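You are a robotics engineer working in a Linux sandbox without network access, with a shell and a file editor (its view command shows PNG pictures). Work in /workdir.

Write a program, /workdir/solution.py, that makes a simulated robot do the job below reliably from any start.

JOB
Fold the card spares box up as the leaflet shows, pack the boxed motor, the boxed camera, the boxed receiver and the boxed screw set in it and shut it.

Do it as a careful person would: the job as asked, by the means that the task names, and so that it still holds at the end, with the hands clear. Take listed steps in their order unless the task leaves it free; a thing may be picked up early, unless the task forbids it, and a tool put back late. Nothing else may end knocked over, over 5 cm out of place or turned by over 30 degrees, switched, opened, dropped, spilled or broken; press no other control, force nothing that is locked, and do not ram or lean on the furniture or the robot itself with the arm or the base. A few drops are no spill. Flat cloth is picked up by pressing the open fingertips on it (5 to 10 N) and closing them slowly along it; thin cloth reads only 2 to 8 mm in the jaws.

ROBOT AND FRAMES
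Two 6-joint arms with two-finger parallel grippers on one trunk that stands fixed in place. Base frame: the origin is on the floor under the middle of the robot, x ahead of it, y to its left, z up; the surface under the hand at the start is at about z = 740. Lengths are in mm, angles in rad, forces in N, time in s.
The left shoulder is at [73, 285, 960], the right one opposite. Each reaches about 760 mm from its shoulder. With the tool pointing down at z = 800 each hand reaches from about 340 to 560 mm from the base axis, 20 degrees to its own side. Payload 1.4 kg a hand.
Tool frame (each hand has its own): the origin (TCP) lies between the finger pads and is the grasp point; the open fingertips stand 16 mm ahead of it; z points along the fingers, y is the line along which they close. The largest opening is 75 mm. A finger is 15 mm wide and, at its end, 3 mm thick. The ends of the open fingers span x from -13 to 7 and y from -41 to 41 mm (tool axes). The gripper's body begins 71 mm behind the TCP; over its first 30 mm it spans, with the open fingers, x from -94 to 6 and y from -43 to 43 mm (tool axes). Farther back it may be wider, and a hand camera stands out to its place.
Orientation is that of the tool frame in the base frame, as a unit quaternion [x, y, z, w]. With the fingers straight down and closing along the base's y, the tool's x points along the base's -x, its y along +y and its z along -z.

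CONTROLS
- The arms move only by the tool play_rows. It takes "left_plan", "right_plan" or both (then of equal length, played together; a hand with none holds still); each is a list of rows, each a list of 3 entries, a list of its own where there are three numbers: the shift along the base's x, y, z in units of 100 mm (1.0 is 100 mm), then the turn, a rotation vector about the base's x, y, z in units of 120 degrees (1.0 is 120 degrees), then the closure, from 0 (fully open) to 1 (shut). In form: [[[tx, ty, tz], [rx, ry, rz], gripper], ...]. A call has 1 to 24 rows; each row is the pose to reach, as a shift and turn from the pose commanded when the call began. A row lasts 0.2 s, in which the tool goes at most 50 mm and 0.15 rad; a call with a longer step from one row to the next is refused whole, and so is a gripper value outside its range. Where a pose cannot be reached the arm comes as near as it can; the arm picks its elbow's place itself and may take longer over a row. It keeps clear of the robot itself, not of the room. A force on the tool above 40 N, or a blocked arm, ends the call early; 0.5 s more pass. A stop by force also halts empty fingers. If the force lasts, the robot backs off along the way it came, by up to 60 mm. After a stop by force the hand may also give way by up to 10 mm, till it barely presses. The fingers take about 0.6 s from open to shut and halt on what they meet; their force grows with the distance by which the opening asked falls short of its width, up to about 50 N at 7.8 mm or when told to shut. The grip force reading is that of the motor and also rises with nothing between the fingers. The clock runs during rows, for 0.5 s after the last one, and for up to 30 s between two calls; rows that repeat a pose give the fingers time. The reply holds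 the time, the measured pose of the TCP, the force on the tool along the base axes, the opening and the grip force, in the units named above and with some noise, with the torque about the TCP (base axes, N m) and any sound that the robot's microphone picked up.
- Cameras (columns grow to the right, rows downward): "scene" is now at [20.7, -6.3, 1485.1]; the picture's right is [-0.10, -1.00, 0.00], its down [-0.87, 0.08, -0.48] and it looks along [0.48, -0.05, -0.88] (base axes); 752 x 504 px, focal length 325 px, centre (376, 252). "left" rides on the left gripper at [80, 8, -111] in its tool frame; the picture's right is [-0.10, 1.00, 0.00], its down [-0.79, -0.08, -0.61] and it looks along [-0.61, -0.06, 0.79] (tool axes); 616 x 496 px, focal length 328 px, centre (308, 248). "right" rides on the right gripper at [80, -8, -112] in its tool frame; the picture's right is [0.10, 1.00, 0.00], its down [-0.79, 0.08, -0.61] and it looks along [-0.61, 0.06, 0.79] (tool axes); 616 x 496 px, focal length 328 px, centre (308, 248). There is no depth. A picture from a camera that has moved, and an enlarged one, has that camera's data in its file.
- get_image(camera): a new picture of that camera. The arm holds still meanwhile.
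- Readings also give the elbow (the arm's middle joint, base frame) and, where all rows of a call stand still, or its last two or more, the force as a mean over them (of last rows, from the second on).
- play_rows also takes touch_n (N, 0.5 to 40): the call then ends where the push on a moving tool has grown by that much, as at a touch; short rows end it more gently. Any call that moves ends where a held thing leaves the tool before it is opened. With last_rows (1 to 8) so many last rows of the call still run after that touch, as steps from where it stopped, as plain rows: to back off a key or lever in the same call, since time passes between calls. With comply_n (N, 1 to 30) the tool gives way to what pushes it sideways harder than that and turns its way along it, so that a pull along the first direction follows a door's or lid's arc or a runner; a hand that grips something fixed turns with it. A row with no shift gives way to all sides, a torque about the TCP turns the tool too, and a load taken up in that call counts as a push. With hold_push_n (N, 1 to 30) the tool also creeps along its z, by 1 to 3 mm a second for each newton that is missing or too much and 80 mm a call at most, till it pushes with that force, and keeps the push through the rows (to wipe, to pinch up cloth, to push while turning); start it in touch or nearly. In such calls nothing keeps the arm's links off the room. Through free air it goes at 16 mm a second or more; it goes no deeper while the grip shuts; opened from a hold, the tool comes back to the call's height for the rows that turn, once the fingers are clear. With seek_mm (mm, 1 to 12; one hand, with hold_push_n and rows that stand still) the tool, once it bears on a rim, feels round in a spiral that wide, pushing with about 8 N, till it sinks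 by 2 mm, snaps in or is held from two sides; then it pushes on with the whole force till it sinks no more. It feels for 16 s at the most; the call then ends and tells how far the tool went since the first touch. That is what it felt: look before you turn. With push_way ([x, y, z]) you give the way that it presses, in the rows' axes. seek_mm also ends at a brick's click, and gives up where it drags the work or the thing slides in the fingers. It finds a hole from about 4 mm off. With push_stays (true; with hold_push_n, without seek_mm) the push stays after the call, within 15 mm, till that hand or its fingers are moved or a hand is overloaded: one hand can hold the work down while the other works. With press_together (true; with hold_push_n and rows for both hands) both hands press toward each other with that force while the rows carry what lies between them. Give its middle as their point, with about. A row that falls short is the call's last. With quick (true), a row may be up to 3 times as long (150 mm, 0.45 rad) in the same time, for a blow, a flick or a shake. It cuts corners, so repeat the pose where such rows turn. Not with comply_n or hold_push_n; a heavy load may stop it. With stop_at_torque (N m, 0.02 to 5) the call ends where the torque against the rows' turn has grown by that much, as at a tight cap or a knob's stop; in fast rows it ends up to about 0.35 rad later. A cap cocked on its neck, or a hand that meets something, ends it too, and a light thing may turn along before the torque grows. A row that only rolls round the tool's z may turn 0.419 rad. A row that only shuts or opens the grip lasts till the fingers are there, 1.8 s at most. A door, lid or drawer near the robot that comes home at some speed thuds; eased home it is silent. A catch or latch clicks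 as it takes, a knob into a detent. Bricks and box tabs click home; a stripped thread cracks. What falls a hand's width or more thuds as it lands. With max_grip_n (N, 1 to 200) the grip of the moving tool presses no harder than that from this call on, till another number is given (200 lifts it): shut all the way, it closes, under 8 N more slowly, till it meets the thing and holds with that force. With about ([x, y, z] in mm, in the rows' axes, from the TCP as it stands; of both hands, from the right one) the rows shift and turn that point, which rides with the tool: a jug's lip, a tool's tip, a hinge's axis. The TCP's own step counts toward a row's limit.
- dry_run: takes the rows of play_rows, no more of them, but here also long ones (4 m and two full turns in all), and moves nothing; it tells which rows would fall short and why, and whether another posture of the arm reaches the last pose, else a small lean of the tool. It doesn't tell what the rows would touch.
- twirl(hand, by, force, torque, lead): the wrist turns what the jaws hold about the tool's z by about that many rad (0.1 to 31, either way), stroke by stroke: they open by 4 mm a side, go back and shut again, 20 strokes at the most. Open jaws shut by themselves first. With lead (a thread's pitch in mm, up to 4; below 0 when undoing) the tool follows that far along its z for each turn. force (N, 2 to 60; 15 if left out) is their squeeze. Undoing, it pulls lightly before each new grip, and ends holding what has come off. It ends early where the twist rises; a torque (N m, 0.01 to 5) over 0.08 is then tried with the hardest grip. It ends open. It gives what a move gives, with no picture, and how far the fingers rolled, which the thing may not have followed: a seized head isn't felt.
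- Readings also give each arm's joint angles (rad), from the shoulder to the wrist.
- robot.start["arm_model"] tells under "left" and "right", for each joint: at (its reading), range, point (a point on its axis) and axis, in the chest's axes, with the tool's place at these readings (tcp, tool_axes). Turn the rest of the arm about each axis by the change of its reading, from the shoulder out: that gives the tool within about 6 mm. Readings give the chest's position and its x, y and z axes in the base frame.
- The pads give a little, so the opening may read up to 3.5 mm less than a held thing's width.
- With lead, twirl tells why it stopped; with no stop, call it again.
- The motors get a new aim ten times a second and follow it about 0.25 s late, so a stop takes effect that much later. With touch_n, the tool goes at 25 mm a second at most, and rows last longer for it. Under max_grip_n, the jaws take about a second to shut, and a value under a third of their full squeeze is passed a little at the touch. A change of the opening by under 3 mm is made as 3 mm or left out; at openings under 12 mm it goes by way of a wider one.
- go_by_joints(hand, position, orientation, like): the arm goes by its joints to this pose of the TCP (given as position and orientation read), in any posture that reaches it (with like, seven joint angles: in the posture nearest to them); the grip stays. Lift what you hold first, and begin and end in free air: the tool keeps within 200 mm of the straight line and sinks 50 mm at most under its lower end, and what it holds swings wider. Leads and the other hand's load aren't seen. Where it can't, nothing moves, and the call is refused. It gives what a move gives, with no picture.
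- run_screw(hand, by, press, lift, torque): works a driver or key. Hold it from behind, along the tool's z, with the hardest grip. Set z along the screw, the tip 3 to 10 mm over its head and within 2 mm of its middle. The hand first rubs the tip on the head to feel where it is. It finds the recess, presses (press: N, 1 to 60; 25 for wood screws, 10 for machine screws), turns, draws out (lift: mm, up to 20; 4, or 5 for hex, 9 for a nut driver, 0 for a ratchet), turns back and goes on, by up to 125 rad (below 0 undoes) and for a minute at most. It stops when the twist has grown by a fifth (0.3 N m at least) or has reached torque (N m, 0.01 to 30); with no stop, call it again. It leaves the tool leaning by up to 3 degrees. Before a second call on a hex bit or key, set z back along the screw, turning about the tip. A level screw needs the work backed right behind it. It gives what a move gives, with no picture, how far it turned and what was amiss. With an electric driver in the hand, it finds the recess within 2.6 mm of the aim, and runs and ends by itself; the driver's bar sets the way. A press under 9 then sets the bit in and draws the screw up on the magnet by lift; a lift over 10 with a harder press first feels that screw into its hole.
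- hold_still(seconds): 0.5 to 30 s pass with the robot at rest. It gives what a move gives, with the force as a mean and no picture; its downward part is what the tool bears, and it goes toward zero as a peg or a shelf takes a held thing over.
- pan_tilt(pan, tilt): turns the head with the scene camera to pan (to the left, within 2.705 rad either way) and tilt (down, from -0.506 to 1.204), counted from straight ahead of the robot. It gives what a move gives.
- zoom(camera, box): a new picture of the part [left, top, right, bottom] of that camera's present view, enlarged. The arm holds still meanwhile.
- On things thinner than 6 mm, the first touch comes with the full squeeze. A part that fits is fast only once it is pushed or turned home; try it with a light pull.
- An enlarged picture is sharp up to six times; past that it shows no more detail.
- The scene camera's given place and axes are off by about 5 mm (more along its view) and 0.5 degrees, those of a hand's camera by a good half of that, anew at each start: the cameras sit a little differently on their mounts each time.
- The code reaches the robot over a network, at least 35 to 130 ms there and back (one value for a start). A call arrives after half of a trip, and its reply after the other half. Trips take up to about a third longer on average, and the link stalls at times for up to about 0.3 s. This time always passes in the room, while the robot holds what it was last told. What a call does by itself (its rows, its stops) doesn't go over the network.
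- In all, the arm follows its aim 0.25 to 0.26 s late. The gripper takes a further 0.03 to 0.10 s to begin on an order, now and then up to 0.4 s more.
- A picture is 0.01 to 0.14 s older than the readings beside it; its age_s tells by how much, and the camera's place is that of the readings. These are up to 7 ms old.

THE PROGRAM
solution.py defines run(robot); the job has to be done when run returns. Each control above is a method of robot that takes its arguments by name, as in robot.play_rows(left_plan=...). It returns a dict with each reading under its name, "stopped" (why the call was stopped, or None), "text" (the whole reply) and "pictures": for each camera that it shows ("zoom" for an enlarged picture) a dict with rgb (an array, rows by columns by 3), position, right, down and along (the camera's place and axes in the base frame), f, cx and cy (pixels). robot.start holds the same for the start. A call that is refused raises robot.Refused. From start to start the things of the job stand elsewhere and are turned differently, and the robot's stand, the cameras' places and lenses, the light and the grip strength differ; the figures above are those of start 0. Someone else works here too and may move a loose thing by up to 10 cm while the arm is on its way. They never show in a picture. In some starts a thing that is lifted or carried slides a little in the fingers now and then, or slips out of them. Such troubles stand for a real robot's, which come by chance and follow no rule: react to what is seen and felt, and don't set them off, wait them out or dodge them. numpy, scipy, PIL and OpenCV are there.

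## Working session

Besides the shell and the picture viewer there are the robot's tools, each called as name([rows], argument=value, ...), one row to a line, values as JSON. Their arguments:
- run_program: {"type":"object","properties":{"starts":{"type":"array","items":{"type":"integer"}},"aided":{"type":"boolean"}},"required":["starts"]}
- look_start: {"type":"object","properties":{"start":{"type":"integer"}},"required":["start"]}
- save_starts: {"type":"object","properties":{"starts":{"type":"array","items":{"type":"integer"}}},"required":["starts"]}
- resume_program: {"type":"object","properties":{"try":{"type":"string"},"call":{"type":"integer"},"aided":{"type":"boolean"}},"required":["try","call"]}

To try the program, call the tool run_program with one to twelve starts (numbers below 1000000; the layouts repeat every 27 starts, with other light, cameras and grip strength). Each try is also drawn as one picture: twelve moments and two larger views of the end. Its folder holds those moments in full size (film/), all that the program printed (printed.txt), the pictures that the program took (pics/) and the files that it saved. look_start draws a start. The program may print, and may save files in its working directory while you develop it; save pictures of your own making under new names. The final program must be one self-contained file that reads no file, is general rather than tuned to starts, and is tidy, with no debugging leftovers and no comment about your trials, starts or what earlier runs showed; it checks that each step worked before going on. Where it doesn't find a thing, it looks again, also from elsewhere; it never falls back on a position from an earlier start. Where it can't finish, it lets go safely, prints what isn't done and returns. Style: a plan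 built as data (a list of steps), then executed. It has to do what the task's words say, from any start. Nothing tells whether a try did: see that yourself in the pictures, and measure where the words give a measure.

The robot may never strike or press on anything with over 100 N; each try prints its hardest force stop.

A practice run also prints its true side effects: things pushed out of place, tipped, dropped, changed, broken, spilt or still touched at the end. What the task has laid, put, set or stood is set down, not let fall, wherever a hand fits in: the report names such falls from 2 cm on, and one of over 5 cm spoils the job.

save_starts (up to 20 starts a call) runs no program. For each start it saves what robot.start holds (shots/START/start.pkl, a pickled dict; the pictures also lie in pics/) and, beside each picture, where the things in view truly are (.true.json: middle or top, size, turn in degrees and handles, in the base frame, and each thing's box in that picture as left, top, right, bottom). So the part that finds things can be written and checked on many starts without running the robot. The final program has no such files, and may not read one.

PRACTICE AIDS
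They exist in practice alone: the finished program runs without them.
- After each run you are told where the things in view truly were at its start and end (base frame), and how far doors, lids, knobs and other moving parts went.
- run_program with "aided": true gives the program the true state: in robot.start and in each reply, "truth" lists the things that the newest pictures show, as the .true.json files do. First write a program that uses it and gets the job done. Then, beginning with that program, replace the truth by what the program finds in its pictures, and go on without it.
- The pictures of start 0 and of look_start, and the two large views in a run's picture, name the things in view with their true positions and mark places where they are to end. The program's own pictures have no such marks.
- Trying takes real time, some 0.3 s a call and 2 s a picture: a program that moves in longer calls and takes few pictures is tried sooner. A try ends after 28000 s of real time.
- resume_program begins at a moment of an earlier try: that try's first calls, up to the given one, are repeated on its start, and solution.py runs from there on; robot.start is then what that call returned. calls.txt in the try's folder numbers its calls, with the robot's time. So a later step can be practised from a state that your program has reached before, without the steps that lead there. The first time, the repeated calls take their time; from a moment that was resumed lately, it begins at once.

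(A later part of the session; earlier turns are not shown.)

View /workdir/pics/m.png

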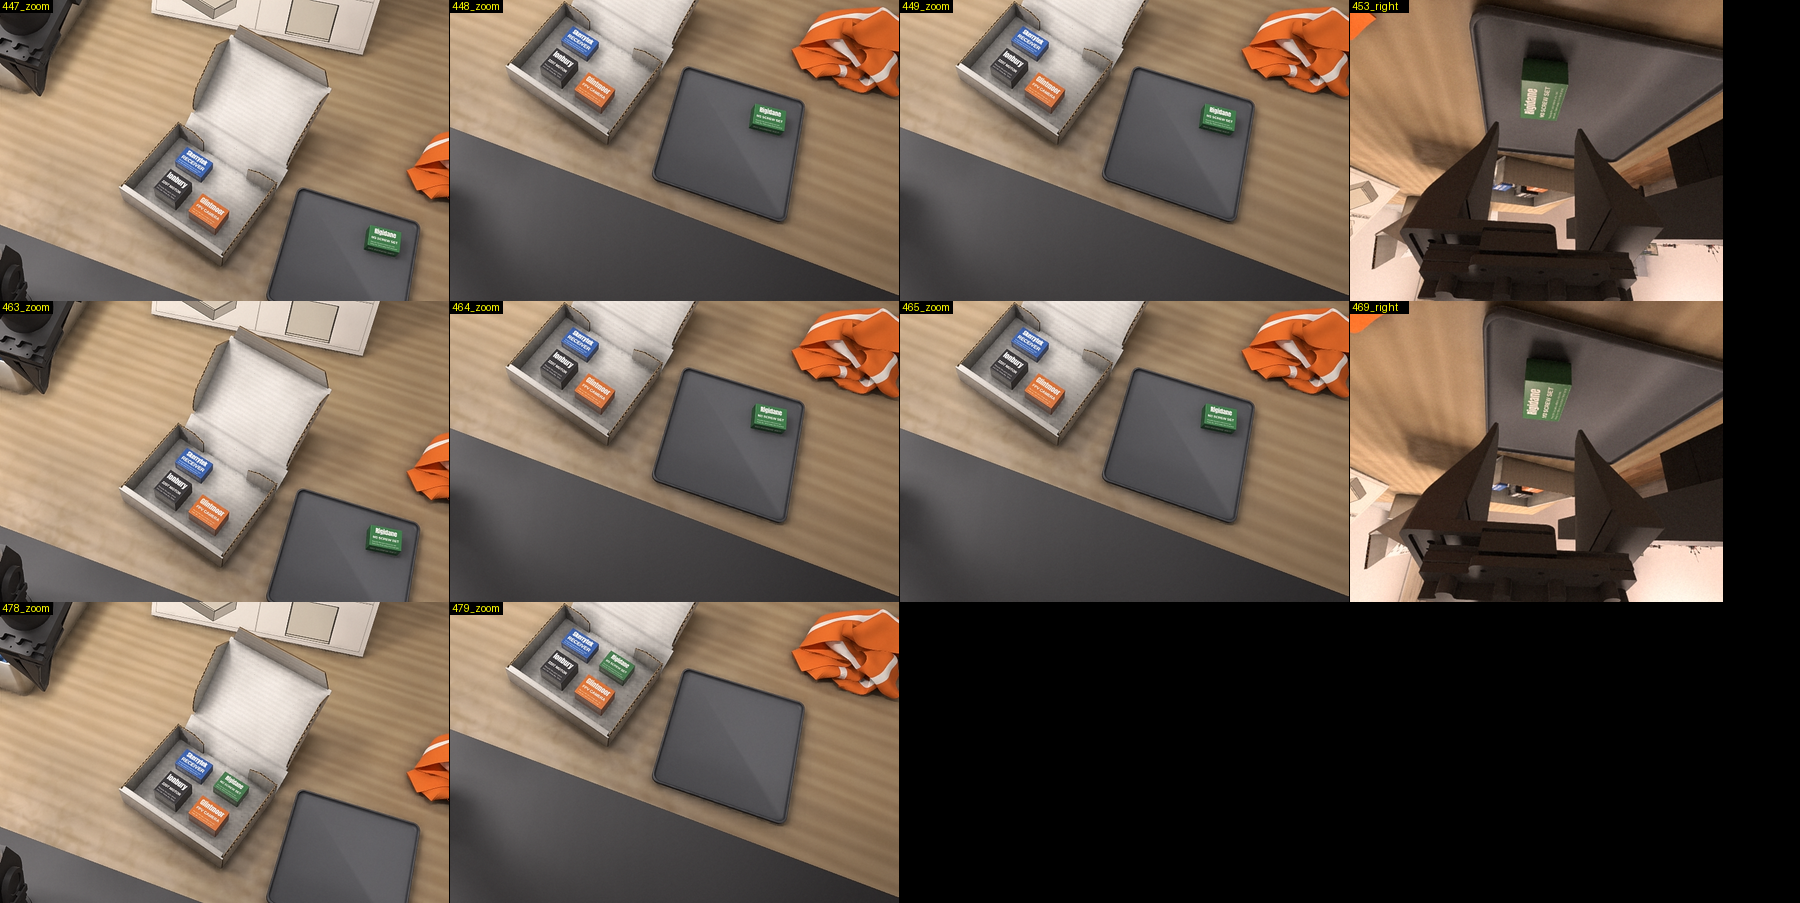

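run_program(starts=[228,229,230,231,232,233,234,235,236,237,238,239], aided=false)

```text
start 228: the program ran to its end; ended at 1214 s after 472 calls; force stops 0; side effects: none; picture: runs/084_start228/film.png
truly, at the start (base frame, mm): card spares box middle [375.0, 120.0, 741.0], turned -112.0 degrees; boxed motor middle [260.0, -130.0, 759.0], turned -81.0 degrees; card spares box inside top [376.0, 120.0, 743.0], turned -112.0 degrees; boxed camera middle [280.0, -218.0, 758.0], turned -73.0 degrees; boxed receiver middle [350.0, -111.0, 754.0], turned -81.0 degrees; boxed screw set middle [371.0, -199.0, 755.0], turned -73.0 degrees; order tray middle [315.0, -164.0, 745.0], turned -77.0 degrees; card spares box right front ear middle [236.0, 49.0, 741.0], turned to -0.0 degrees (shut 90.0, open 0.0); card spares box front wall middle [283.0, 158.0, 741.0], turned to -0.0 degrees (shut 90.0, open 0.0); card spares box wall top middle [259.0, 168.0, 741.0], turned to -0.0 degrees (shut 90.0, open 0.0); card spares box inner wall middle [235.0, 177.0, 741.0], turned to 0.0 degrees (shut 90.0, open 0.0); card spares box right side middle [330.0, 10.0, 741.0], turned to 0.0 degrees (shut 90.0, open 0.0); landing pad middle [557.0, -313.0, 764.0], its own corners [[566.0, -319.0, 741.0], [483.0, -225.0, 750.0], [546.0, -262.0, 830.0], [661.0, -427.0, 741.0]], 19% lying open; card spares box right back ear middle [421.0, -27.0, 741.0], turned to 0.0 degrees (shut 90.0, open 0.0); card spares box left front ear middle [326.0, 269.0, 741.0], turned to -0.0 degrees (shut 90.0, open 0.0); card spares box back wall middle [467.0, 83.0, 741.0], turned to -0.0 degrees (shut 90.0, open 0.0)
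truly, at the end (base frame, mm): card spares box middle [365.0, 112.0, 741.0], turned -83.0 degrees; card spares box inside top [367.0, 112.0, 743.0], turned -83.0 degrees; boxed receiver middle [401.0, 156.0, 753.0], turned -83.0 degrees; boxed screw set middle [408.0, 81.0, 754.0], turned -83.0 degrees; card spares box left side middle [353.0, 208.0, 764.0], turned to 90.0 degrees (shut 90.0, open 0.0); card spares box left lid wing middle [359.0, 205.0, 766.0], turned to 87.8 degrees (shut 90.0, open 0.0); card spares box left front ear middle [284.0, 170.0, 764.0], turned to 89.6 degrees (shut 90.0, open 0.0); card spares box left back ear middle [429.0, 192.0, 764.0], turned to 89.4 degrees (shut 90.0, open 0.0); order tray middle [315.0, -164.0, 745.0], turned -77.0 degrees; card spares box wall top middle [293.0, 103.0, 786.0], turned to 95.0 degrees (shut 90.0, open 0.0); card spares box lid middle [373.0, 113.0, 783.0], turned to 95.3 degrees (shut 90.0, open 0.0); card spares box inner wall middle [296.0, 103.0, 764.0], turned to 85.5 degrees (shut 90.0, open 0.0); card spares box front wall middle [289.0, 102.0, 764.0], turned to 89.4 degrees (shut 90.0, open 0.0); card spares box lid flap middle [300.0, 104.0, 762.0], turned to 82.5 degrees (shut 90.0, open 0.0); landing pad middle [557.0, -313.0, 764.0], its own corners [[566.0, -319.0, 741.0], [483.0, -225.0, 750.0], [546.0, -262.0, 830.0], [661.0, -427.0, 741.0]], 19% lying open; card spares box back wall middle [442.0, 122.0, 764.0], turned to 87.4 degrees (shut 90.0, open 0.0)
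truly, parts that move: card spares box right front ear turns from 90 (shut) to 0 (open) degrees: -0 at the start, -25.5 to 150.5 on the way, 89.6 at the end; card spares box front wall turns from 90 (shut) to 0 (open) degrees: -0 at the start, -0 to 98.5 on the way, 89.4 at the end; card spares box wall top turns from 90 (shut) to 0 (open) degrees: -0 at the start, -0 to 97.9 on the way, 95 at the end; card spares box inner wall turns from 90 (shut) to 0 (open) degrees: 0 at the start, 0 to 107.4 on the way, 85.5 at the end; card spares box right side turns from 90 (shut) to 0 (open) degrees: 0 at the start, -0.1 to 146.8 on the way, 89.8 at the end; card spares box right back ear turns from 90 (shut) to 0 (open) degrees: 0 at the start, -26 to 171.7 on the way, 89.4 at the end; card spares box left front ear turns from 90 (shut) to 0 (open) degrees: -0 at the start, -24.4 to 136.5 on the way, 89.6 at the end; card spares box back wall turns from 90 (shut) to 0 (open) degrees: -0 at the start, -0.1 to 90.7 on the way, 87.4 at the end
pack the boxed screw set: stopped in row 7 (right hand): the held thing left the tool; the commanded pose is now the measured one
The box is folded, packed and shut.

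start 229: the program ran to its end; ended at 1226 s after 462 calls; force stops 0; side effects: none; picture: runs/084_start229/film.png
truly, at the start (base frame, mm): card spares box middle [395.0, 168.0, 741.0], turned -79.0 degrees; boxed motor middle [300.0, -58.0, 759.0], turned -91.0 degrees; card spares box inside top [396.0, 168.0, 743.0], turned -79.0 degrees; boxed camera middle [304.0, -147.0, 758.0], turned -84.0 degrees; boxed receiver middle [392.0, -55.0, 754.0], turned -91.0 degrees; boxed screw set middle [396.0, -145.0, 755.0], turned -83.0 degrees; order tray middle [348.0, -101.0, 745.0], turned -87.0 degrees; card spares box right front ear middle [317.0, 32.0, 741.0], turned to -0.0 degrees (shut 90.0, open 0.0); card spares box front wall middle [297.0, 150.0, 741.0], turned to -0.0 degrees (shut 90.0, open 0.0); card spares box wall top middle [272.0, 145.0, 741.0], turned to -0.0 degrees (shut 90.0, open 0.0); card spares box inner wall middle [247.0, 140.0, 741.0], turned to 0.0 degrees (shut 90.0, open 0.0); card spares box right side middle [417.0, 51.0, 741.0], turned to 0.0 degrees (shut 90.0, open 0.0); card spares box left front ear middle [273.0, 266.0, 741.0], turned to -0.0 degrees (shut 90.0, open 0.0); card spares box left side middle [373.0, 285.0, 741.0], turned to 0.0 degrees (shut 90.0, open 0.0); card spares box back wall middle [492.0, 186.0, 741.0], turned to -0.0 degrees (shut 90.0, open 0.0); landing pad middle [557.0, -263.0, 764.0], its own corners [[566.0, -269.0, 741.0], [483.0, -175.0, 750.0], [546.0, -212.0, 830.0], [661.0, -377.0, 741.0]], 19% lying open
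truly, at the end (base frame, mm): card spares box middle [367.0, 159.0, 742.0], turned -76.0 degrees; boxed motor middle [338.0, 189.0, 758.0], turned -77.0 degrees; card spares box inside top [369.0, 159.0, 743.0], turned -76.0 degrees; boxed receiver middle [395.0, 205.0, 753.0], turned -77.0 degrees; boxed screw set middle [412.0, 131.0, 754.0], turned -76.0 degrees; card spares box left lid wing middle [350.0, 250.0, 768.0], turned to 88.0 degrees (shut 90.0, open 0.0); card spares box left side middle [344.0, 253.0, 764.0], turned to 90.2 degrees (shut 90.0, open 0.0); card spares box left front ear middle [280.0, 208.0, 764.0], turned to 89.6 degrees (shut 90.0, open 0.0); card spares box left back ear middle [422.0, 245.0, 764.0], turned to 89.4 degrees (shut 90.0, open 0.0); card spares box wall top middle [296.0, 142.0, 786.0], turned to 95.1 degrees (shut 90.0, open 0.0); card spares box lid middle [374.0, 161.0, 785.0], turned to 94.1 degrees (shut 90.0, open 0.0); card spares box lid flap middle [303.0, 143.0, 765.0], turned to 83.9 degrees (shut 90.0, open 0.0); card spares box inner wall middle [299.0, 142.0, 764.0], turned to 85.5 degrees (shut 90.0, open 0.0); card spares box front wall middle [292.0, 141.0, 764.0], turned to 89.5 degrees (shut 90.0, open 0.0); card spares box back wall middle [443.0, 177.0, 764.0], turned to 87.3 degrees (shut 90.0, open 0.0); card spares box right front ear middle [312.0, 76.0, 764.0], turned to 89.6 degrees (shut 90.0, open 0.0)
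truly, parts that move: card spares box right front ear turns from 90 (shut) to 0 (open) degrees: -0 at the start, -25.7 to 152.9 on the way, 89.6 at the end; card spares box front wall turns from 90 (shut) to 0 (open) degrees: -0 at the start, -0 to 97.4 on the way, 89.5 at the end; card spares box wall top turns from 90 (shut) to 0 (open) degrees: -0 at the start, -0 to 98 on the way, 95.1 at the end; card spares box inner wall turns from 90 (shut) to 0 (open) degrees: 0 at the start, 0 to 109.5 on the way, 85.5 at the end; card spares box right side turns from 90 (shut) to 0 (open) degrees: 0 at the start, 0 to 146.9 on the way, 89.8 at the end; card spares box left front ear turns from 90 (shut) to 0 (open) degrees: -0 at the start, -23.7 to 141.1 on the way, 89.6 at the end; card spares box left side turns from 90 (shut) to 0 (open) degrees: 0 at the start, 0 to 146.2 on the way, 90.2 at the end; card spares box back wall turns from 90 (shut) to 0 (open) degrees: -0 at the start, -0 to 90.7 on the way, 87.3 at the end
The box is folded, packed and shut.

start 230: the program ran to its end; ended at 1214 s after 464 calls; force stops 0; side effects: none; picture: runs/084_start230/film.png
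truly, at the start (base frame, mm): card spares box middle [431.0, 114.0, 741.0], turned -85.0 degrees; boxed motor middle [316.0, -97.0, 759.0], turned -92.0 degrees; card spares box inside top [433.0, 114.0, 743.0], turned -85.0 degrees; boxed camera middle [319.0, -187.0, 758.0], turned -85.0 degrees; boxed receiver middle [408.0, -96.0, 754.0], turned -92.0 degrees; boxed screw set middle [411.0, -186.0, 755.0], turned -85.0 degrees; card spares box front wall middle [332.0, 106.0, 741.0], turned to -0.0 degrees (shut 90.0, open 0.0); card spares box wall top middle [306.0, 104.0, 741.0], turned to -0.0 degrees (shut 90.0, open 0.0); card spares box inner wall middle [281.0, 101.0, 741.0], turned to 0.0 degrees (shut 90.0, open 0.0); order tray middle [364.0, -141.0, 745.0], turned -89.0 degrees; card spares box left front ear middle [320.0, 224.0, 741.0], turned to -0.0 degrees (shut 90.0, open 0.0); card spares box right front ear middle [340.0, -13.0, 741.0], turned to -0.0 degrees (shut 90.0, open 0.0); card spares box left side middle [421.0, 233.0, 741.0], turned to 0.0 degrees (shut 90.0, open 0.0); card spares box right side middle [441.0, -5.0, 741.0], turned to 0.0 degrees (shut 90.0, open 0.0); card spares box back wall middle [530.0, 123.0, 741.0], turned to -0.0 degrees (shut 90.0, open 0.0); card spares box left back ear middle [519.0, 241.0, 741.0], turned to 0.0 degrees (shut 90.0, open 0.0)
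truly, at the end (base frame, mm): card spares box middle [366.0, 115.0, 741.0], turned -82.0 degrees; boxed motor middle [341.0, 150.0, 758.0], turned -82.0 degrees; card spares box inside top [368.0, 116.0, 743.0], turned -82.0 degrees; boxed receiver middle [400.0, 158.0, 753.0], turned -83.0 degrees; boxed screw set middle [407.0, 86.0, 754.0], turned -82.0 degrees; card spares box left lid wing middle [358.0, 208.0, 770.0], turned to 88.0 degrees (shut 90.0, open 0.0); card spares box left side middle [353.0, 211.0, 764.0], turned to 90.0 degrees (shut 90.0, open 0.0); card spares box left front ear middle [284.0, 173.0, 764.0], turned to 89.6 degrees (shut 90.0, open 0.0); card spares box left back ear middle [429.0, 195.0, 764.0], turned to 89.4 degrees (shut 90.0, open 0.0); card spares box wall top middle [293.0, 105.0, 786.0], turned to 95.0 degrees (shut 90.0, open 0.0); card spares box lid middle [373.0, 116.0, 787.0], turned to 92.3 degrees (shut 90.0, open 0.0); order tray middle [348.0, -148.0, 745.0], turned -81.0 degrees; card spares box lid flap middle [301.0, 107.0, 770.0], turned to 85.7 degrees (shut 90.0, open 0.0); card spares box inner wall middle [296.0, 106.0, 764.0], turned to 85.5 degrees (shut 90.0, open 0.0); card spares box front wall middle [290.0, 105.0, 764.0], turned to 89.4 degrees (shut 90.0, open 0.0); card spares box back wall middle [443.0, 126.0, 764.0], turned to 87.1 degrees (shut 90.0, open 0.0)
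truly, parts that move: card spares box front wall turns from 90 (shut) to 0 (open) degrees: -0 at the start, -0 to 93.5 on the way, 89.4 at the end; card spares box wall top turns from 90 (shut) to 0 (open) degrees: -0 at the start, -0 to 97.5 on the way, 95 at the end; card spares box inner wall turns from 90 (shut) to 0 (open) degrees: 0 at the start, 0 to 108.6 on the way, 85.5 at the end; card spares box left front ear turns from 90 (shut) to 0 (open) degrees: -0 at the start, -22.5 to 137.1 on the way, 89.6 at the end; card spares box right front ear turns from 90 (shut) to 0 (open) degrees: -0 at the start, -26.1 to 156.9 on the way, 89.6 at the end; card spares box left side turns from 90 (shut) to 0 (open) degrees: 0 at the start, 0 to 145.8 on the way, 90 at the end; card spares box right side turns from 90 (shut) to 0 (open) degrees: 0 at the start, 0 to 147 on the way, 89.8 at the end; card spares box back wall turns from 90 (shut) to 0 (open) degrees: -0 at the start, -0 to 90.6 on the way, 87.1 at the end
The box is folded, packed and shut.

start 231: the program ran to its end; ended at 1273 s after 476 calls; force stops 0; side effects: none; picture: runs/084_start231/film.png
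truly, at the start (base frame, mm): card spares box middle [432.0, 197.0, 741.0], turned -103.0 degrees; boxed motor middle [334.0, -89.0, 759.0], turned -89.0 degrees; card spares box inside top [434.0, 197.0, 743.0], turned -103.0 degrees; boxed camera middle [342.0, -178.0, 758.0], turned -81.0 degrees; boxed receiver middle [425.0, -82.0, 754.0], turned -88.0 degrees; boxed screw set middle [434.0, -172.0, 755.0], turned -81.0 degrees; order tray middle [384.0, -130.0, 745.0], turned -85.0 degrees; card spares box right front ear middle [306.0, 104.0, 741.0], turned to -0.0 degrees (shut 90.0, open 0.0); card spares box wall top middle [310.0, 226.0, 741.0], turned to -0.0 degrees (shut 90.0, open 0.0); card spares box front wall middle [335.0, 220.0, 741.0], turned to -0.0 degrees (shut 90.0, open 0.0); card spares box inner wall middle [285.0, 231.0, 741.0], turned to 0.0 degrees (shut 90.0, open 0.0); card spares box right side middle [405.0, 81.0, 741.0], turned to 0.0 degrees (shut 90.0, open 0.0); card spares box left front ear middle [360.0, 336.0, 741.0], turned to -0.0 degrees (shut 90.0, open 0.0); card spares box right back ear middle [501.0, 59.0, 741.0], turned to 0.0 degrees (shut 90.0, open 0.0); card spares box left side middle [459.0, 313.0, 741.0], turned to 0.0 degrees (shut 90.0, open 0.0); card spares box back wall middle [529.0, 175.0, 741.0], turned to -0.0 degrees (shut 90.0, open 0.0)
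truly, at the end (base frame, mm): card spares box middle [340.0, 134.0, 742.0], turned -79.0 degrees; card spares box inside top [341.0, 135.0, 743.0], turned -79.0 degrees; boxed receiver middle [370.0, 179.0, 753.0], turned -80.0 degrees; card spares box left side middle [321.0, 229.0, 764.0], turned to 90.2 degrees (shut 90.0, open 0.0); card spares box left lid wing middle [327.0, 226.0, 766.0], turned to 88.7 degrees (shut 90.0, open 0.0); card spares box left front ear middle [255.0, 187.0, 764.0], turned to 89.6 degrees (shut 90.0, open 0.0); card spares box left back ear middle [398.0, 218.0, 764.0], turned to 89.4 degrees (shut 90.0, open 0.0); card spares box lid middle [347.0, 136.0, 784.0], turned to 94.9 degrees (shut 90.0, open 0.0); card spares box wall top middle [268.0, 121.0, 786.0], turned to 95.1 degrees (shut 90.0, open 0.0); card spares box lid flap middle [275.0, 122.0, 763.0], turned to 83.0 degrees (shut 90.0, open 0.0); card spares box inner wall middle [271.0, 121.0, 764.0], turned to 85.5 degrees (shut 90.0, open 0.0); card spares box front wall middle [264.0, 120.0, 764.0], turned to 89.5 degrees (shut 90.0, open 0.0); card spares box back wall middle [416.0, 149.0, 764.0], turned to 87.3 degrees (shut 90.0, open 0.0); order tray middle [389.0, -131.0, 745.0], turned -86.0 degrees; card spares box right front ear middle [280.0, 54.0, 764.0], turned to 89.6 degrees (shut 90.0, open 0.0); card spares box right back ear middle [425.0, 78.0, 764.0], turned to 89.4 degrees (shut 90.0, open 0.0)
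truly, parts that move: card spares box right front ear turns from 90 (shut) to 0 (open) degrees: -0 at the start, -26.7 to 154.5 on the way, 89.6 at the end; card spares box wall top turns from 90 (shut) to 0 (open) degrees: -0 at the start, -0 to 97.7 on the way, 95.1 at the end; card spares box front wall turns from 90 (shut) to 0 (open) degrees: -0 at the start, -0 to 95.2 on the way, 89.5 at the end; card spares box inner wall turns from 90 (shut) to 0 (open) degrees: 0 at the start, 0 to 109.4 on the way, 85.5 at the end; card spares box right side turns from 90 (shut) to 0 (open) degrees: 0 at the start, 0 to 147.2 on the way, 89.8 at the end; card spares box left front ear turns from 90 (shut) to 0 (open) degrees: -0 at the start, -22 to 138.2 on the way, 89.6 at the end; card spares box right back ear turns from 90 (shut) to 0 (open) degrees: 0 at the start, -27.2 to 167.5 on the way, 89.4 at the end; card spares box left side turns from 90 (shut) to 0 (open) degrees: 0 at the start, 0 to 145.6 on the way, 90.2 at the end
pack the boxed motor: stopped in row 9 (right hand): the held thing left the tool; the commanded pose is now the measured one
The box is folded, packed and shut.

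start 232: the program ran to its end; ended at 1217 s after 461 calls; force stops 0; side effects: spares motor broken; spares camera broken; picture: runs/084_start232/film.png
truly, at the start (base frame, mm): card spares box middle [453.0, 171.0, 741.0], turned -73.0 degrees; boxed motor middle [362.0, -69.0, 759.0], turned -96.0 degrees; card spares box inside top [454.0, 171.0, 743.0], turned -73.0 degrees; boxed camera middle [359.0, -158.0, 758.0], turned -89.0 degrees; boxed receiver middle [454.0, -74.0, 754.0], turned -96.0 degrees; boxed screw set middle [450.0, -164.0, 755.0], turned -89.0 degrees; card spares box inner wall middle [309.0, 127.0, 741.0], turned to 0.0 degrees (shut 90.0, open 0.0); card spares box wall top middle [333.0, 134.0, 741.0], turned to -0.0 degrees (shut 90.0, open 0.0); card spares box front wall middle [358.0, 142.0, 741.0], turned to -0.0 degrees (shut 90.0, open 0.0); order tray middle [406.0, -116.0, 745.0], turned -92.0 degrees; card spares box left front ear middle [321.0, 255.0, 741.0], turned to -0.0 degrees (shut 90.0, open 0.0); card spares box right front ear middle [390.0, 27.0, 741.0], turned to -0.0 degrees (shut 90.0, open 0.0); card spares box left side middle [418.0, 285.0, 741.0], turned to 0.0 degrees (shut 90.0, open 0.0); card spares box right side middle [487.0, 57.0, 741.0], turned to 0.0 degrees (shut 90.0, open 0.0); card spares box back wall middle [548.0, 199.0, 741.0], turned to -0.0 degrees (shut 90.0, open 0.0); card spares box left back ear middle [512.0, 313.0, 741.0], turned to 0.0 degrees (shut 90.0, open 0.0)
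truly, at the end (base frame, mm): card spares box middle [410.0, 246.0, 741.0], turned -125.0 degrees; boxed motor middle [356.0, 200.0, 758.0], turned -139.0 degrees; card spares box inside top [412.0, 245.0, 743.0], turned -125.0 degrees; boxed camera middle [388.0, 259.0, 769.0], turned -43.0 degrees; boxed receiver middle [454.0, -74.0, 754.0], turned -96.0 degrees; boxed screw set middle [450.0, -164.0, 755.0], turned -89.0 degrees; card spares box wall top middle [350.0, 288.0, 787.0], turned to 77.3 degrees (shut 90.0, open 0.0); card spares box front wall middle [347.0, 290.0, 764.0], turned to 89.5 degrees (shut 90.0, open 0.0); card spares box inner wall middle [353.0, 286.0, 766.0], turned to 101.5 degrees (shut 90.0, open 0.0); card spares box right front ear middle [311.0, 232.0, 764.0], turned to 89.6 degrees (shut 90.0, open 0.0); card spares box left side middle [465.0, 326.0, 764.0], turned to 89.9 degrees (shut 90.0, open 0.0); card spares box right side middle [355.0, 167.0, 764.0], turned to 89.3 degrees (shut 90.0, open 0.0); card spares box left back ear middle [510.0, 263.0, 764.0], turned to 91.1 degrees (shut 90.0, open 0.0); card spares box right back ear middle [429.0, 146.0, 764.0], turned to 91.0 degrees (shut 90.0, open 0.0); card spares box back wall middle [487.0, 193.0, 756.0], turned to 40.7 degrees (shut 90.0, open 0.0); card spares box left lid wing middle [592.0, 234.0, 832.0], turned to 88.0 degrees (shut 90.0, open 0.0)
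truly, parts that move: card spares box inner wall turns from 90 (shut) to 0 (open) degrees: 0 at the start, 0 to 108.6 on the way, 101.5 at the end; card spares box wall top turns from 90 (shut) to 0 (open) degrees: -0 at the start, -0 to 97.7 on the way, 77.3 at the end; card spares box front wall turns from 90 (shut) to 0 (open) degrees: -0 at the start, -0 to 97.4 on the way, 89.5 at the end; card spares box left front ear turns from 90 (shut) to 0 (open) degrees: -0 at the start, -20.5 to 140.8 on the way, 89.6 at the end; card spares box right front ear turns from 90 (shut) to 0 (open) degrees: -0 at the start, -25.9 to 157.2 on the way, 89.6 at the end; card spares box left side turns from 90 (shut) to 0 (open) degrees: 0 at the start, 0 to 145 on the way, 89.9 at the end; card spares box right side turns from 90 (shut) to 0 (open) degrees: 0 at the start, 0 to 146.9 on the way, 89.3 at the end; card spares box back wall turns from 90 (shut) to 0 (open) degrees: -0 at the start, -0 to 90.6 on the way, 40.7 at the end
Not done: pack the boxed camera; pack the boxed receiver; pack the boxed screw set; shut the lid; press the front wall home

start 233: the program ran to its end; ended at 1187 s after 453 calls; force stops 0; side effects: none; picture: runs/084_start233/film.png
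truly, at the start (base frame, mm): card spares box middle [386.0, 141.0, 741.0], turned -112.0 degrees; boxed motor middle [281.0, -133.0, 759.0], turned -88.0 degrees; card spares box inside top [387.0, 140.0, 743.0], turned -112.0 degrees; boxed camera middle [290.0, -222.0, 758.0], turned -81.0 degrees; boxed receiver middle [373.0, -126.0, 754.0], turned -88.0 degrees; boxed screw set middle [382.0, -215.0, 755.0], turned -81.0 degrees; card spares box right front ear middle [246.0, 70.0, 741.0], turned to -0.0 degrees (shut 90.0, open 0.0); card spares box right side middle [340.0, 31.0, 741.0], turned to 0.0 degrees (shut 90.0, open 0.0); card spares box front wall middle [294.0, 179.0, 741.0], turned to -0.0 degrees (shut 90.0, open 0.0); card spares box wall top middle [270.0, 189.0, 741.0], turned to -0.0 degrees (shut 90.0, open 0.0); card spares box inner wall middle [247.0, 198.0, 741.0], turned to 0.0 degrees (shut 90.0, open 0.0); order tray middle [331.0, -174.0, 745.0], turned -84.0 degrees; card spares box right back ear middle [432.0, -7.0, 741.0], turned to 0.0 degrees (shut 90.0, open 0.0); card spares box back wall middle [478.0, 103.0, 741.0], turned to -0.0 degrees (shut 90.0, open 0.0); card spares box left front ear middle [337.0, 290.0, 741.0], turned to -0.0 degrees (shut 90.0, open 0.0); card spares box left side middle [431.0, 251.0, 741.0], turned to 0.0 degrees (shut 90.0, open 0.0)
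truly, at the end (base frame, mm): card spares box middle [360.0, 89.0, 741.0], turned -87.0 degrees; card spares box inside top [361.0, 89.0, 743.0], turned -87.0 degrees; boxed receiver middle [396.0, 129.0, 753.0], turned -89.0 degrees; boxed screw set middle [399.0, 54.0, 754.0], turned -87.0 degrees; card spares box left lid wing middle [360.0, 182.0, 769.0], turned to 88.0 degrees (shut 90.0, open 0.0); card spares box left side middle [355.0, 186.0, 764.0], turned to 89.8 degrees (shut 90.0, open 0.0); card spares box left front ear middle [283.0, 154.0, 764.0], turned to 89.6 degrees (shut 90.0, open 0.0); order tray middle [331.0, -174.0, 745.0], turned -84.0 degrees; card spares box left back ear middle [430.0, 164.0, 764.0], turned to 89.4 degrees (shut 90.0, open 0.0); card spares box wall top middle [286.0, 86.0, 787.0], turned to 84.5 degrees (shut 90.0, open 0.0); card spares box lid middle [367.0, 90.0, 786.0], turned to 93.1 degrees (shut 90.0, open 0.0); card spares box lid flap middle [294.0, 86.0, 768.0], turned to 84.9 degrees (shut 90.0, open 0.0); card spares box inner wall middle [290.0, 86.0, 765.0], turned to 96.0 degrees (shut 90.0, open 0.0); card spares box front wall middle [283.0, 86.0, 764.0], turned to 89.5 degrees (shut 90.0, open 0.0); landing pad middle [557.0, -313.0, 764.0], its own corners [[566.0, -319.0, 741.0], [483.0, -225.0, 750.0], [546.0, -262.0, 830.0], [661.0, -427.0, 741.0]], 19% lying open; card spares box back wall middle [437.0, 93.0, 764.0], turned to 87.2 degrees (shut 90.0, open 0.0)
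truly, parts that move: card spares box right front ear turns from 90 (shut) to 0 (open) degrees: -0 at the start, -27.3 to 157.3 on the way, 89.6 at the end; card spares box right side turns from 90 (shut) to 0 (open) degrees: 0 at the start, 0 to 147.3 on the way, 89.6 at the end; card spares box front wall turns from 90 (shut) to 0 (open) degrees: -0 at the start, -0 to 96.4 on the way, 89.5 at the end; card spares box wall top turns from 90 (shut) to 0 (open) degrees: -0 at the start, -0 to 97.8 on the way, 84.5 at the end; card spares box inner wall turns from 90 (shut) to 0 (open) degrees: 0 at the start, 0 to 108.8 on the way, 96 at the end; card spares box right back ear turns from 90 (shut) to 0 (open) degrees: 0 at the start, -27.8 to 166.7 on the way, 89.4 at the end; card spares box back wall turns from 90 (shut) to 0 (open) degrees: -0 at the start, -0.1 to 90.7 on the way, 87.2 at the end; card spares box left front ear turns from 90 (shut) to 0 (open) degrees: -0 at the start, -21 to 140.7 on the way, 89.6 at the end
The box is folded, packed and shut.

start 234: the program ran to its end; ended at 1166 s after 446 calls; force stops 0; side effects: none; picture: runs/084_start234/film.png
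truly, at the start (base frame, mm): card spares box middle [478.0, 155.0, 741.0], turned -83.0 degrees; boxed motor middle [397.0, -89.0, 759.0], turned -95.0 degrees; card spares box inside top [479.0, 155.0, 743.0], turned -83.0 degrees; boxed camera middle [395.0, -179.0, 758.0], turned -88.0 degrees; boxed receiver middle [489.0, -94.0, 754.0], turned -95.0 degrees; boxed screw set middle [486.0, -184.0, 755.0], turned -88.0 degrees; card spares box inner wall middle [328.0, 135.0, 741.0], turned to 0.0 degrees (shut 90.0, open 0.0); card spares box wall top middle [354.0, 138.0, 741.0], turned to -0.0 degrees (shut 90.0, open 0.0); card spares box front wall middle [379.0, 142.0, 741.0], turned to -0.0 degrees (shut 90.0, open 0.0); order tray middle [442.0, -136.0, 745.0], turned -92.0 degrees; card spares box right front ear middle [392.0, 23.0, 741.0], turned to -0.0 degrees (shut 90.0, open 0.0); card spares box left front ear middle [361.0, 259.0, 741.0], turned to -0.0 degrees (shut 90.0, open 0.0); card spares box right side middle [493.0, 36.0, 741.0], turned to 0.0 degrees (shut 90.0, open 0.0); card spares box left side middle [462.0, 273.0, 741.0], turned to 0.0 degrees (shut 90.0, open 0.0); card spares box back wall middle [576.0, 167.0, 741.0], turned to -0.0 degrees (shut 90.0, open 0.0); card spares box right back ear middle [591.0, 49.0, 741.0], turned to 0.0 degrees (shut 90.0, open 0.0)
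truly, at the end (base frame, mm): card spares box middle [372.0, 123.0, 742.0], turned -83.0 degrees; boxed motor middle [346.0, 157.0, 758.0], turned -83.0 degrees; card spares box inside top [374.0, 123.0, 743.0], turned -83.0 degrees; boxed receiver middle [405.0, 165.0, 753.0], turned -83.0 degrees; boxed screw set middle [414.0, 88.0, 754.0], turned -83.0 degrees; card spares box left side middle [361.0, 219.0, 764.0], turned to 90.0 degrees (shut 90.0, open 0.0); card spares box left lid wing middle [366.0, 215.0, 767.0], turned to 88.1 degrees (shut 90.0, open 0.0); card spares box left front ear middle [291.0, 181.0, 764.0], turned to 89.6 degrees (shut 90.0, open 0.0); card spares box left back ear middle [437.0, 202.0, 764.0], turned to 89.4 degrees (shut 90.0, open 0.0); card spares box wall top middle [300.0, 114.0, 786.0], turned to 95.1 degrees (shut 90.0, open 0.0); card spares box lid middle [380.0, 124.0, 784.0], turned to 94.8 degrees (shut 90.0, open 0.0); card spares box inner wall middle [303.0, 114.0, 764.0], turned to 85.5 degrees (shut 90.0, open 0.0); card spares box front wall middle [296.0, 113.0, 764.0], turned to 89.4 degrees (shut 90.0, open 0.0); card spares box lid flap middle [307.0, 115.0, 763.0], turned to 83.1 degrees (shut 90.0, open 0.0); card spares box back wall middle [450.0, 132.0, 764.0], turned to 87.3 degrees (shut 90.0, open 0.0); order tray middle [442.0, -137.0, 745.0], turned -92.0 degrees
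truly, parts that move: card spares box inner wall turns from 90 (shut) to 0 (open) degrees: 0 at the start, 0 to 109.4 on the way, 85.5 at the end; card spares box wall top turns from 90 (shut) to 0 (open) degrees: -0 at the start, -0 to 97.9 on the way, 95.1 at the end; card spares box front wall turns from 90 (shut) to 0 (open) degrees: -0 at the start, -0 to 98.2 on the way, 89.4 at the end; card spares box right front ear turns from 90 (shut) to 0 (open) degrees: -0 at the start, -26.6 to 158.9 on the way, 89.6 at the end; card spares box left front ear turns from 90 (shut) to 0 (open) degrees: -0 at the start, -20.7 to 140.6 on the way, 89.6 at the end; card spares box right side turns from 90 (shut) to 0 (open) degrees: 0 at the start, 0 to 147.2 on the way, 89.8 at the end; card spares box left side turns from 90 (shut) to 0 (open) degrees: 0 at the start, 0 to 145.1 on the way, 90 at the end; card spares box back wall turns from 90 (shut) to 0 (open) degrees: -0 at the start, -0 to 90.6 on the way, 87.3 at the end
The box is folded, packed and shut.

start 235: the program ran to its end; ended at 1214 s after 453 calls; force stops 0; side effects: none; picture: runs/084_start235/film.png
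truly, at the start (base frame, mm): card spares box middle [456.0, 191.0, 741.0], turned -72.0 degrees; boxed motor middle [353.0, -53.0, 759.0], turned -101.0 degrees; card spares box inside top [458.0, 192.0, 743.0], turned -72.0 degrees; boxed camera middle [342.0, -142.0, 758.0], turned -93.0 degrees; boxed receiver middle [445.0, -66.0, 754.0], turned -101.0 degrees; boxed screw set middle [433.0, -155.0, 755.0], turned -93.0 degrees; card spares box inner wall middle [314.0, 144.0, 741.0], turned to 0.0 degrees (shut 90.0, open 0.0); card spares box wall top middle [338.0, 152.0, 741.0], turned to -0.0 degrees (shut 90.0, open 0.0); card spares box front wall middle [362.0, 160.0, 741.0], turned to -0.0 degrees (shut 90.0, open 0.0); order tray middle [393.0, -104.0, 745.0], turned -97.0 degrees; card spares box right front ear middle [398.0, 46.0, 741.0], turned to -0.0 degrees (shut 90.0, open 0.0); card spares box left front ear middle [322.0, 272.0, 741.0], turned to -0.0 degrees (shut 90.0, open 0.0); card spares box right side middle [494.0, 78.0, 741.0], turned to 0.0 degrees (shut 90.0, open 0.0); card spares box left side middle [419.0, 304.0, 741.0], turned to 0.0 degrees (shut 90.0, open 0.0); card spares box back wall middle [551.0, 223.0, 741.0], turned to -0.0 degrees (shut 90.0, open 0.0); card spares box right back ear middle [588.0, 110.0, 741.0], turned to 0.0 degrees (shut 90.0, open 0.0)
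truly, at the end (base frame, mm): card spares box middle [357.0, 167.0, 742.0], turned -75.0 degrees; card spares box inside top [358.0, 167.0, 743.0], turned -75.0 degrees; boxed receiver middle [385.0, 214.0, 753.0], turned -75.0 degrees; card spares box left lid wing middle [337.0, 258.0, 766.0], turned to 88.1 degrees (shut 90.0, open 0.0); card spares box left side middle [331.0, 260.0, 764.0], turned to 90.3 degrees (shut 90.0, open 0.0); card spares box left back ear middle [409.0, 255.0, 764.0], turned to 89.4 degrees (shut 90.0, open 0.0); card spares box lid middle [363.0, 169.0, 784.0], turned to 95.0 degrees (shut 90.0, open 0.0); card spares box wall top middle [286.0, 148.0, 786.0], turned to 95.1 degrees (shut 90.0, open 0.0); card spares box inner wall middle [289.0, 149.0, 764.0], turned to 85.4 degrees (shut 90.0, open 0.0); card spares box lid flap middle [293.0, 150.0, 763.0], turned to 82.9 degrees (shut 90.0, open 0.0); card spares box front wall middle [283.0, 147.0, 764.0], turned to 89.4 degrees (shut 90.0, open 0.0); card spares box back wall middle [432.0, 187.0, 764.0], turned to 87.3 degrees (shut 90.0, open 0.0); card spares box right front ear middle [304.0, 82.0, 764.0], turned to 89.6 degrees (shut 90.0, open 0.0); card spares box right back ear middle [446.0, 118.0, 764.0], turned to 89.4 degrees (shut 90.0, open 0.0); card spares box right lid wing middle [386.0, 79.0, 766.0], turned to 87.7 degrees (shut 90.0, open 0.0); card spares box right side middle [382.0, 74.0, 764.0], turned to 89.8 degrees (shut 90.0, open 0.0)
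truly, parts that move: card spares box inner wall turns from 90 (shut) to 0 (open) degrees: 0 at the start, 0 to 108.4 on the way, 85.4 at the end; card spares box wall top turns from 90 (shut) to 0 (open) degrees: -0 at the start, -0 to 97.7 on the way, 95.1 at the end; card spares box front wall turns from 90 (shut) to 0 (open) degrees: -0 at the start, -0 to 95.2 on the way, 89.4 at the end; card spares box right front ear turns from 90 (shut) to 0 (open) degrees: -0 at the start, -16.9 to 156.8 on the way, 89.6 at the end; card spares box left front ear turns from 90 (shut) to 0 (open) degrees: -0 at the start, -21.5 to 139.3 on the way, 89.6 at the end; card spares box right side turns from 90 (shut) to 0 (open) degrees: 0 at the start, 0 to 143.8 on the way, 89.8 at the end; card spares box left side turns from 90 (shut) to 0 (open) degrees: 0 at the start, 0 to 145.4 on the way, 90.3 at the end; card spares box back wall turns from 90 (shut) to 0 (open) degrees: -0 at the start, -0 to 90.7 on the way, 87.3 at the end
The box is folded, packed and shut.

start 236: the program ran to its end; ended at 1196 s after 463 calls; force stops 0; side effects: none; picture: runs/084_start236/film.png
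truly, at the start (base frame, mm): card spares box middle [363.0, 84.0, 741.0], turned -64.0 degrees; boxed motor middle [214.0, -157.0, 759.0], turned -88.0 degrees; card spares box inside top [365.0, 85.0, 743.0], turned -64.0 degrees; boxed camera middle [224.0, -247.0, 758.0], turned -80.0 degrees; boxed receiver middle [306.0, -149.0, 754.0], turned -87.0 degrees; boxed screw set middle [316.0, -238.0, 755.0], turned -80.0 degrees; card spares box wall top middle [250.0, 30.0, 741.0], turned to -0.0 degrees (shut 90.0, open 0.0); card spares box front wall middle [274.0, 41.0, 741.0], turned to -0.0 degrees (shut 90.0, open 0.0); card spares box inner wall middle [227.0, 19.0, 741.0], turned to 0.0 degrees (shut 90.0, open 0.0); order tray middle [265.0, -198.0, 745.0], turned -84.0 degrees; card spares box right front ear middle [323.0, -67.0, 741.0], turned to -0.0 degrees (shut 90.0, open 0.0); card spares box left front ear middle [220.0, 147.0, 741.0], turned to -0.0 degrees (shut 90.0, open 0.0); card spares box right side middle [415.0, -23.0, 741.0], turned to 0.0 degrees (shut 90.0, open 0.0); card spares box left side middle [311.0, 192.0, 741.0], turned to 0.0 degrees (shut 90.0, open 0.0); landing pad middle [507.0, -363.0, 764.0], its own corners [[516.0, -369.0, 741.0], [433.0, -275.0, 750.0], [496.0, -312.0, 830.0], [611.0, -477.0, 741.0]], 19% lying open; card spares box back wall middle [453.0, 127.0, 741.0], turned to -0.0 degrees (shut 90.0, open 0.0)
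truly, at the end (base frame, mm): card spares box middle [358.0, 70.0, 741.0], turned -89.0 degrees; card spares box inside top [360.0, 70.0, 743.0], turned -89.0 degrees; boxed receiver middle [397.0, 109.0, 753.0], turned -90.0 degrees; boxed screw set middle [395.0, 33.0, 754.0], turned -89.0 degrees; card spares box left lid wing middle [361.0, 162.0, 768.0], turned to 88.5 degrees (shut 90.0, open 0.0); card spares box left side middle [356.0, 166.0, 764.0], turned to 90.9 degrees (shut 90.0, open 0.0); order tray middle [266.0, -202.0, 745.0], turned -85.0 degrees; card spares box left front ear middle [282.0, 136.0, 764.0], turned to 87.4 degrees (shut 90.0, open 0.0); landing pad middle [507.0, -363.0, 764.0], its own corners [[516.0, -369.0, 741.0], [433.0, -275.0, 750.0], [496.0, -312.0, 830.0], [611.0, -477.0, 741.0]], 19% lying open; card spares box left back ear middle [430.0, 142.0, 763.0], turned to 89.4 degrees (shut 90.0, open 0.0); card spares box inner wall middle [265.0, 68.0, 788.0], turned to 63.5 degrees (shut 90.0, open 0.0); card spares box lid middle [365.0, 70.0, 785.0], turned to 93.6 degrees (shut 90.0, open 0.0); card spares box wall top middle [246.0, 68.0, 773.0], turned to 47.7 degrees (shut 90.0, open 0.0); card spares box lid flap middle [290.0, 69.0, 766.0], turned to 78.2 degrees (shut 90.0, open 0.0); card spares box front wall middle [264.0, 68.0, 756.0], turned to 39.0 degrees (shut 90.0, open 0.0); blue club t-shirt middle [542.0, 526.0, 779.0], its own corners (two of the hem, then the upper outer ends) [[547.0, 607.0, 746.0], [565.0, 531.0, 745.0], [444.0, 510.0, 745.0], [615.0, 587.0, 747.0]], the middle of its top edge [489.0, 434.0, 746.0], 17% lying open
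truly, parts that move: card spares box wall top turns from 90 (shut) to 0 (open) degrees: -0 at the start, -0 to 89.1 on the way, 47.7 at the end; card spares box front wall turns from 90 (shut) to 0 (open) degrees: -0 at the start, -0 to 95 on the way, 39 at the end; card spares box inner wall turns from 90 (shut) to 0 (open) degrees: 0 at the start, 0 to 108.4 on the way, 63.5 at the end; card spares box right front ear turns from 90 (shut) to 0 (open) degrees: -0 at the start, -13.8 to 152 on the way, 87.3 at the end; card spares box left front ear turns from 90 (shut) to 0 (open) degrees: -0 at the start, -18.9 to 140.3 on the way, 87.4 at the end; card spares box right side turns from 90 (shut) to 0 (open) degrees: 0 at the start, 0 to 142.7 on the way, 90.9 at the end; card spares box left side turns from 90 (shut) to 0 (open) degrees: 0 at the start, 0 to 144.4 on the way, 90.9 at the end; card spares box back wall turns from 90 (shut) to 0 (open) degrees: -0 at the start, -0.1 to 90.7 on the way, 87.4 at the end
The box is folded, packed and shut.

start 237: the program ran to its end; ended at 1205 s after 455 calls; force stops 0; side effects: none; picture: runs/084_start237/film.png
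truly, at the start (base frame, mm): card spares box middle [414.0, 203.0, 741.0], turned -99.0 degrees; boxed motor middle [284.0, -38.0, 759.0], turned -101.0 degrees; card spares box inside top [416.0, 202.0, 743.0], turned -99.0 degrees; boxed camera middle [273.0, -127.0, 758.0], turned -93.0 degrees; boxed receiver middle [375.0, -51.0, 754.0], turned -101.0 degrees; boxed screw set middle [364.0, -140.0, 755.0], turned -93.0 degrees; order tray middle [324.0, -89.0, 745.0], turned -97.0 degrees; card spares box wall top middle [290.0, 223.0, 741.0], turned to -0.0 degrees (shut 90.0, open 0.0); card spares box inner wall middle [265.0, 227.0, 741.0], turned to 0.0 degrees (shut 90.0, open 0.0); card spares box front wall middle [316.0, 219.0, 741.0], turned to -0.0 degrees (shut 90.0, open 0.0); card spares box right front ear middle [294.0, 102.0, 741.0], turned to -0.0 degrees (shut 90.0, open 0.0); card spares box right side middle [395.0, 85.0, 741.0], turned to 0.0 degrees (shut 90.0, open 0.0); card spares box left front ear middle [332.0, 336.0, 741.0], turned to -0.0 degrees (shut 90.0, open 0.0); card spares box left side middle [433.0, 320.0, 741.0], turned to 0.0 degrees (shut 90.0, open 0.0); card spares box back wall middle [512.0, 187.0, 741.0], turned to -0.0 degrees (shut 90.0, open 0.0); card spares box right back ear middle [492.0, 70.0, 741.0], turned to 0.0 degrees (shut 90.0, open 0.0)
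truly, at the end (base frame, mm): card spares box middle [361.0, 182.0, 741.0], turned -74.0 degrees; card spares box inside top [363.0, 182.0, 743.0], turned -74.0 degrees; boxed receiver middle [388.0, 230.0, 753.0], turned -74.0 degrees; card spares box left lid wing middle [340.0, 272.0, 766.0], turned to 87.7 degrees (shut 90.0, open 0.0); card spares box left side middle [334.0, 274.0, 764.0], turned to 90.0 degrees (shut 90.0, open 0.0); card spares box left front ear middle [272.0, 226.0, 764.0], turned to 89.6 degrees (shut 90.0, open 0.0); card spares box left back ear middle [412.0, 271.0, 764.0], turned to 89.4 degrees (shut 90.0, open 0.0); card spares box lid middle [368.0, 184.0, 784.0], turned to 95.0 degrees (shut 90.0, open 0.0); card spares box wall top middle [291.0, 161.0, 786.0], turned to 93.3 degrees (shut 90.0, open 0.0); card spares box inner wall middle [294.0, 162.0, 764.0], turned to 87.2 degrees (shut 90.0, open 0.0); card spares box lid flap middle [298.0, 163.0, 762.0], turned to 82.9 degrees (shut 90.0, open 0.0); card spares box front wall middle [288.0, 160.0, 764.0], turned to 89.4 degrees (shut 90.0, open 0.0); card spares box back wall middle [436.0, 204.0, 764.0], turned to 87.3 degrees (shut 90.0, open 0.0); card spares box right front ear middle [310.0, 96.0, 764.0], turned to 89.6 degrees (shut 90.0, open 0.0); card spares box right back ear middle [452.0, 134.0, 764.0], turned to 89.4 degrees (shut 90.0, open 0.0); card spares box right lid wing middle [392.0, 94.0, 766.0], turned to 87.6 degrees (shut 90.0, open 0.0)
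truly, parts that move: card spares box wall top turns from 90 (shut) to 0 (open) degrees: -0 at the start, -0 to 98 on the way, 93.3 at the end; card spares box inner wall turns from 90 (shut) to 0 (open) degrees: 0 at the start, 0 to 109.2 on the way, 87.2 at the end; card spares box front wall turns from 90 (shut) to 0 (open) degrees: -0 at the start, -0 to 96.6 on the way, 89.4 at the end; card spares box right front ear turns from 90 (shut) to 0 (open) degrees: -0 at the start, -26 to 154.2 on the way, 89.6 at the end; card spares box right side turns from 90 (shut) to 0 (open) degrees: 0 at the start, -0.1 to 147 on the way, 89.8 at the end; card spares box left front ear turns from 90 (shut) to 0 (open) degrees: -0 at the start, -24.1 to 145.7 on the way, 89.6 at the end; card spares box left side turns from 90 (shut) to 0 (open) degrees: 0 at the start, -0.1 to 146.3 on the way, 90 at the end; card spares box back wall turns from 90 (shut) to 0 (open) degrees: -0 at the start, -0.1 to 90.7 on the way, 87.3 at the end
The box is folded, packed and shut.

start 238: the program ran to its end; ended at 1213 s after 469 calls; force stops 0; side effects: none; picture: runs/084_start238/film.png
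truly, at the start (base frame, mm): card spares box middle [454.0, 147.0, 741.0], turned -114.0 degrees; boxed motor middle [320.0, -99.0, 759.0], turned -77.0 degrees; card spares box inside top [456.0, 147.0, 743.0], turned -114.0 degrees; boxed camera middle [346.0, -185.0, 758.0], turned -69.0 degrees; boxed receiver middle [409.0, -74.0, 754.0], turned -77.0 degrees; boxed screw set middle [435.0, -160.0, 755.0], turned -69.0 degrees; card spares box right front ear middle [313.0, 79.0, 741.0], turned to -0.0 degrees (shut 90.0, open 0.0); order tray middle [378.0, -129.0, 745.0], turned -73.0 degrees; card spares box front wall middle [363.0, 187.0, 741.0], turned to -0.0 degrees (shut 90.0, open 0.0); card spares box wall top middle [339.0, 197.0, 741.0], turned to -0.0 degrees (shut 90.0, open 0.0); card spares box inner wall middle [316.0, 207.0, 741.0], turned to 0.0 degrees (shut 90.0, open 0.0); card spares box right side middle [406.0, 38.0, 741.0], turned to 0.0 degrees (shut 90.0, open 0.0); card spares box right back ear middle [497.0, -1.0, 741.0], turned to 0.0 degrees (shut 90.0, open 0.0); card spares box left front ear middle [408.0, 297.0, 741.0], turned to -0.0 degrees (shut 90.0, open 0.0); card spares box back wall middle [545.0, 108.0, 741.0], turned to -0.0 degrees (shut 90.0, open 0.0); card spares box left side middle [502.0, 257.0, 741.0], turned to 0.0 degrees (shut 90.0, open 0.0)
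truly, at the end (base frame, mm): card spares box middle [373.0, 153.0, 741.0], turned -81.0 degrees; card spares box inside top [375.0, 153.0, 743.0], turned -81.0 degrees; boxed receiver middle [405.0, 197.0, 753.0], turned -81.0 degrees; boxed screw set middle [417.0, 122.0, 754.0], turned -81.0 degrees; card spares box left lid wing middle [363.0, 245.0, 768.0], turned to 87.6 degrees (shut 90.0, open 0.0); card spares box left side middle [358.0, 248.0, 764.0], turned to 89.9 degrees (shut 90.0, open 0.0); card spares box left front ear middle [290.0, 208.0, 764.0], turned to 89.6 degrees (shut 90.0, open 0.0); card spares box left back ear middle [435.0, 235.0, 764.0], turned to 89.4 degrees (shut 90.0, open 0.0); card spares box wall top middle [301.0, 141.0, 786.0], turned to 94.9 degrees (shut 90.0, open 0.0); card spares box lid middle [380.0, 154.0, 785.0], turned to 93.9 degrees (shut 90.0, open 0.0); card spares box lid flap middle [308.0, 143.0, 765.0], turned to 84.1 degrees (shut 90.0, open 0.0); card spares box inner wall middle [304.0, 142.0, 764.0], turned to 85.5 degrees (shut 90.0, open 0.0); card spares box front wall middle [297.0, 141.0, 764.0], turned to 89.4 degrees (shut 90.0, open 0.0); card spares box back wall middle [450.0, 165.0, 764.0], turned to 87.2 degrees (shut 90.0, open 0.0); order tray middle [378.0, -129.0, 745.0], turned -73.0 degrees; card spares box right front ear middle [312.0, 74.0, 764.0], turned to 89.6 degrees (shut 90.0, open 0.0)
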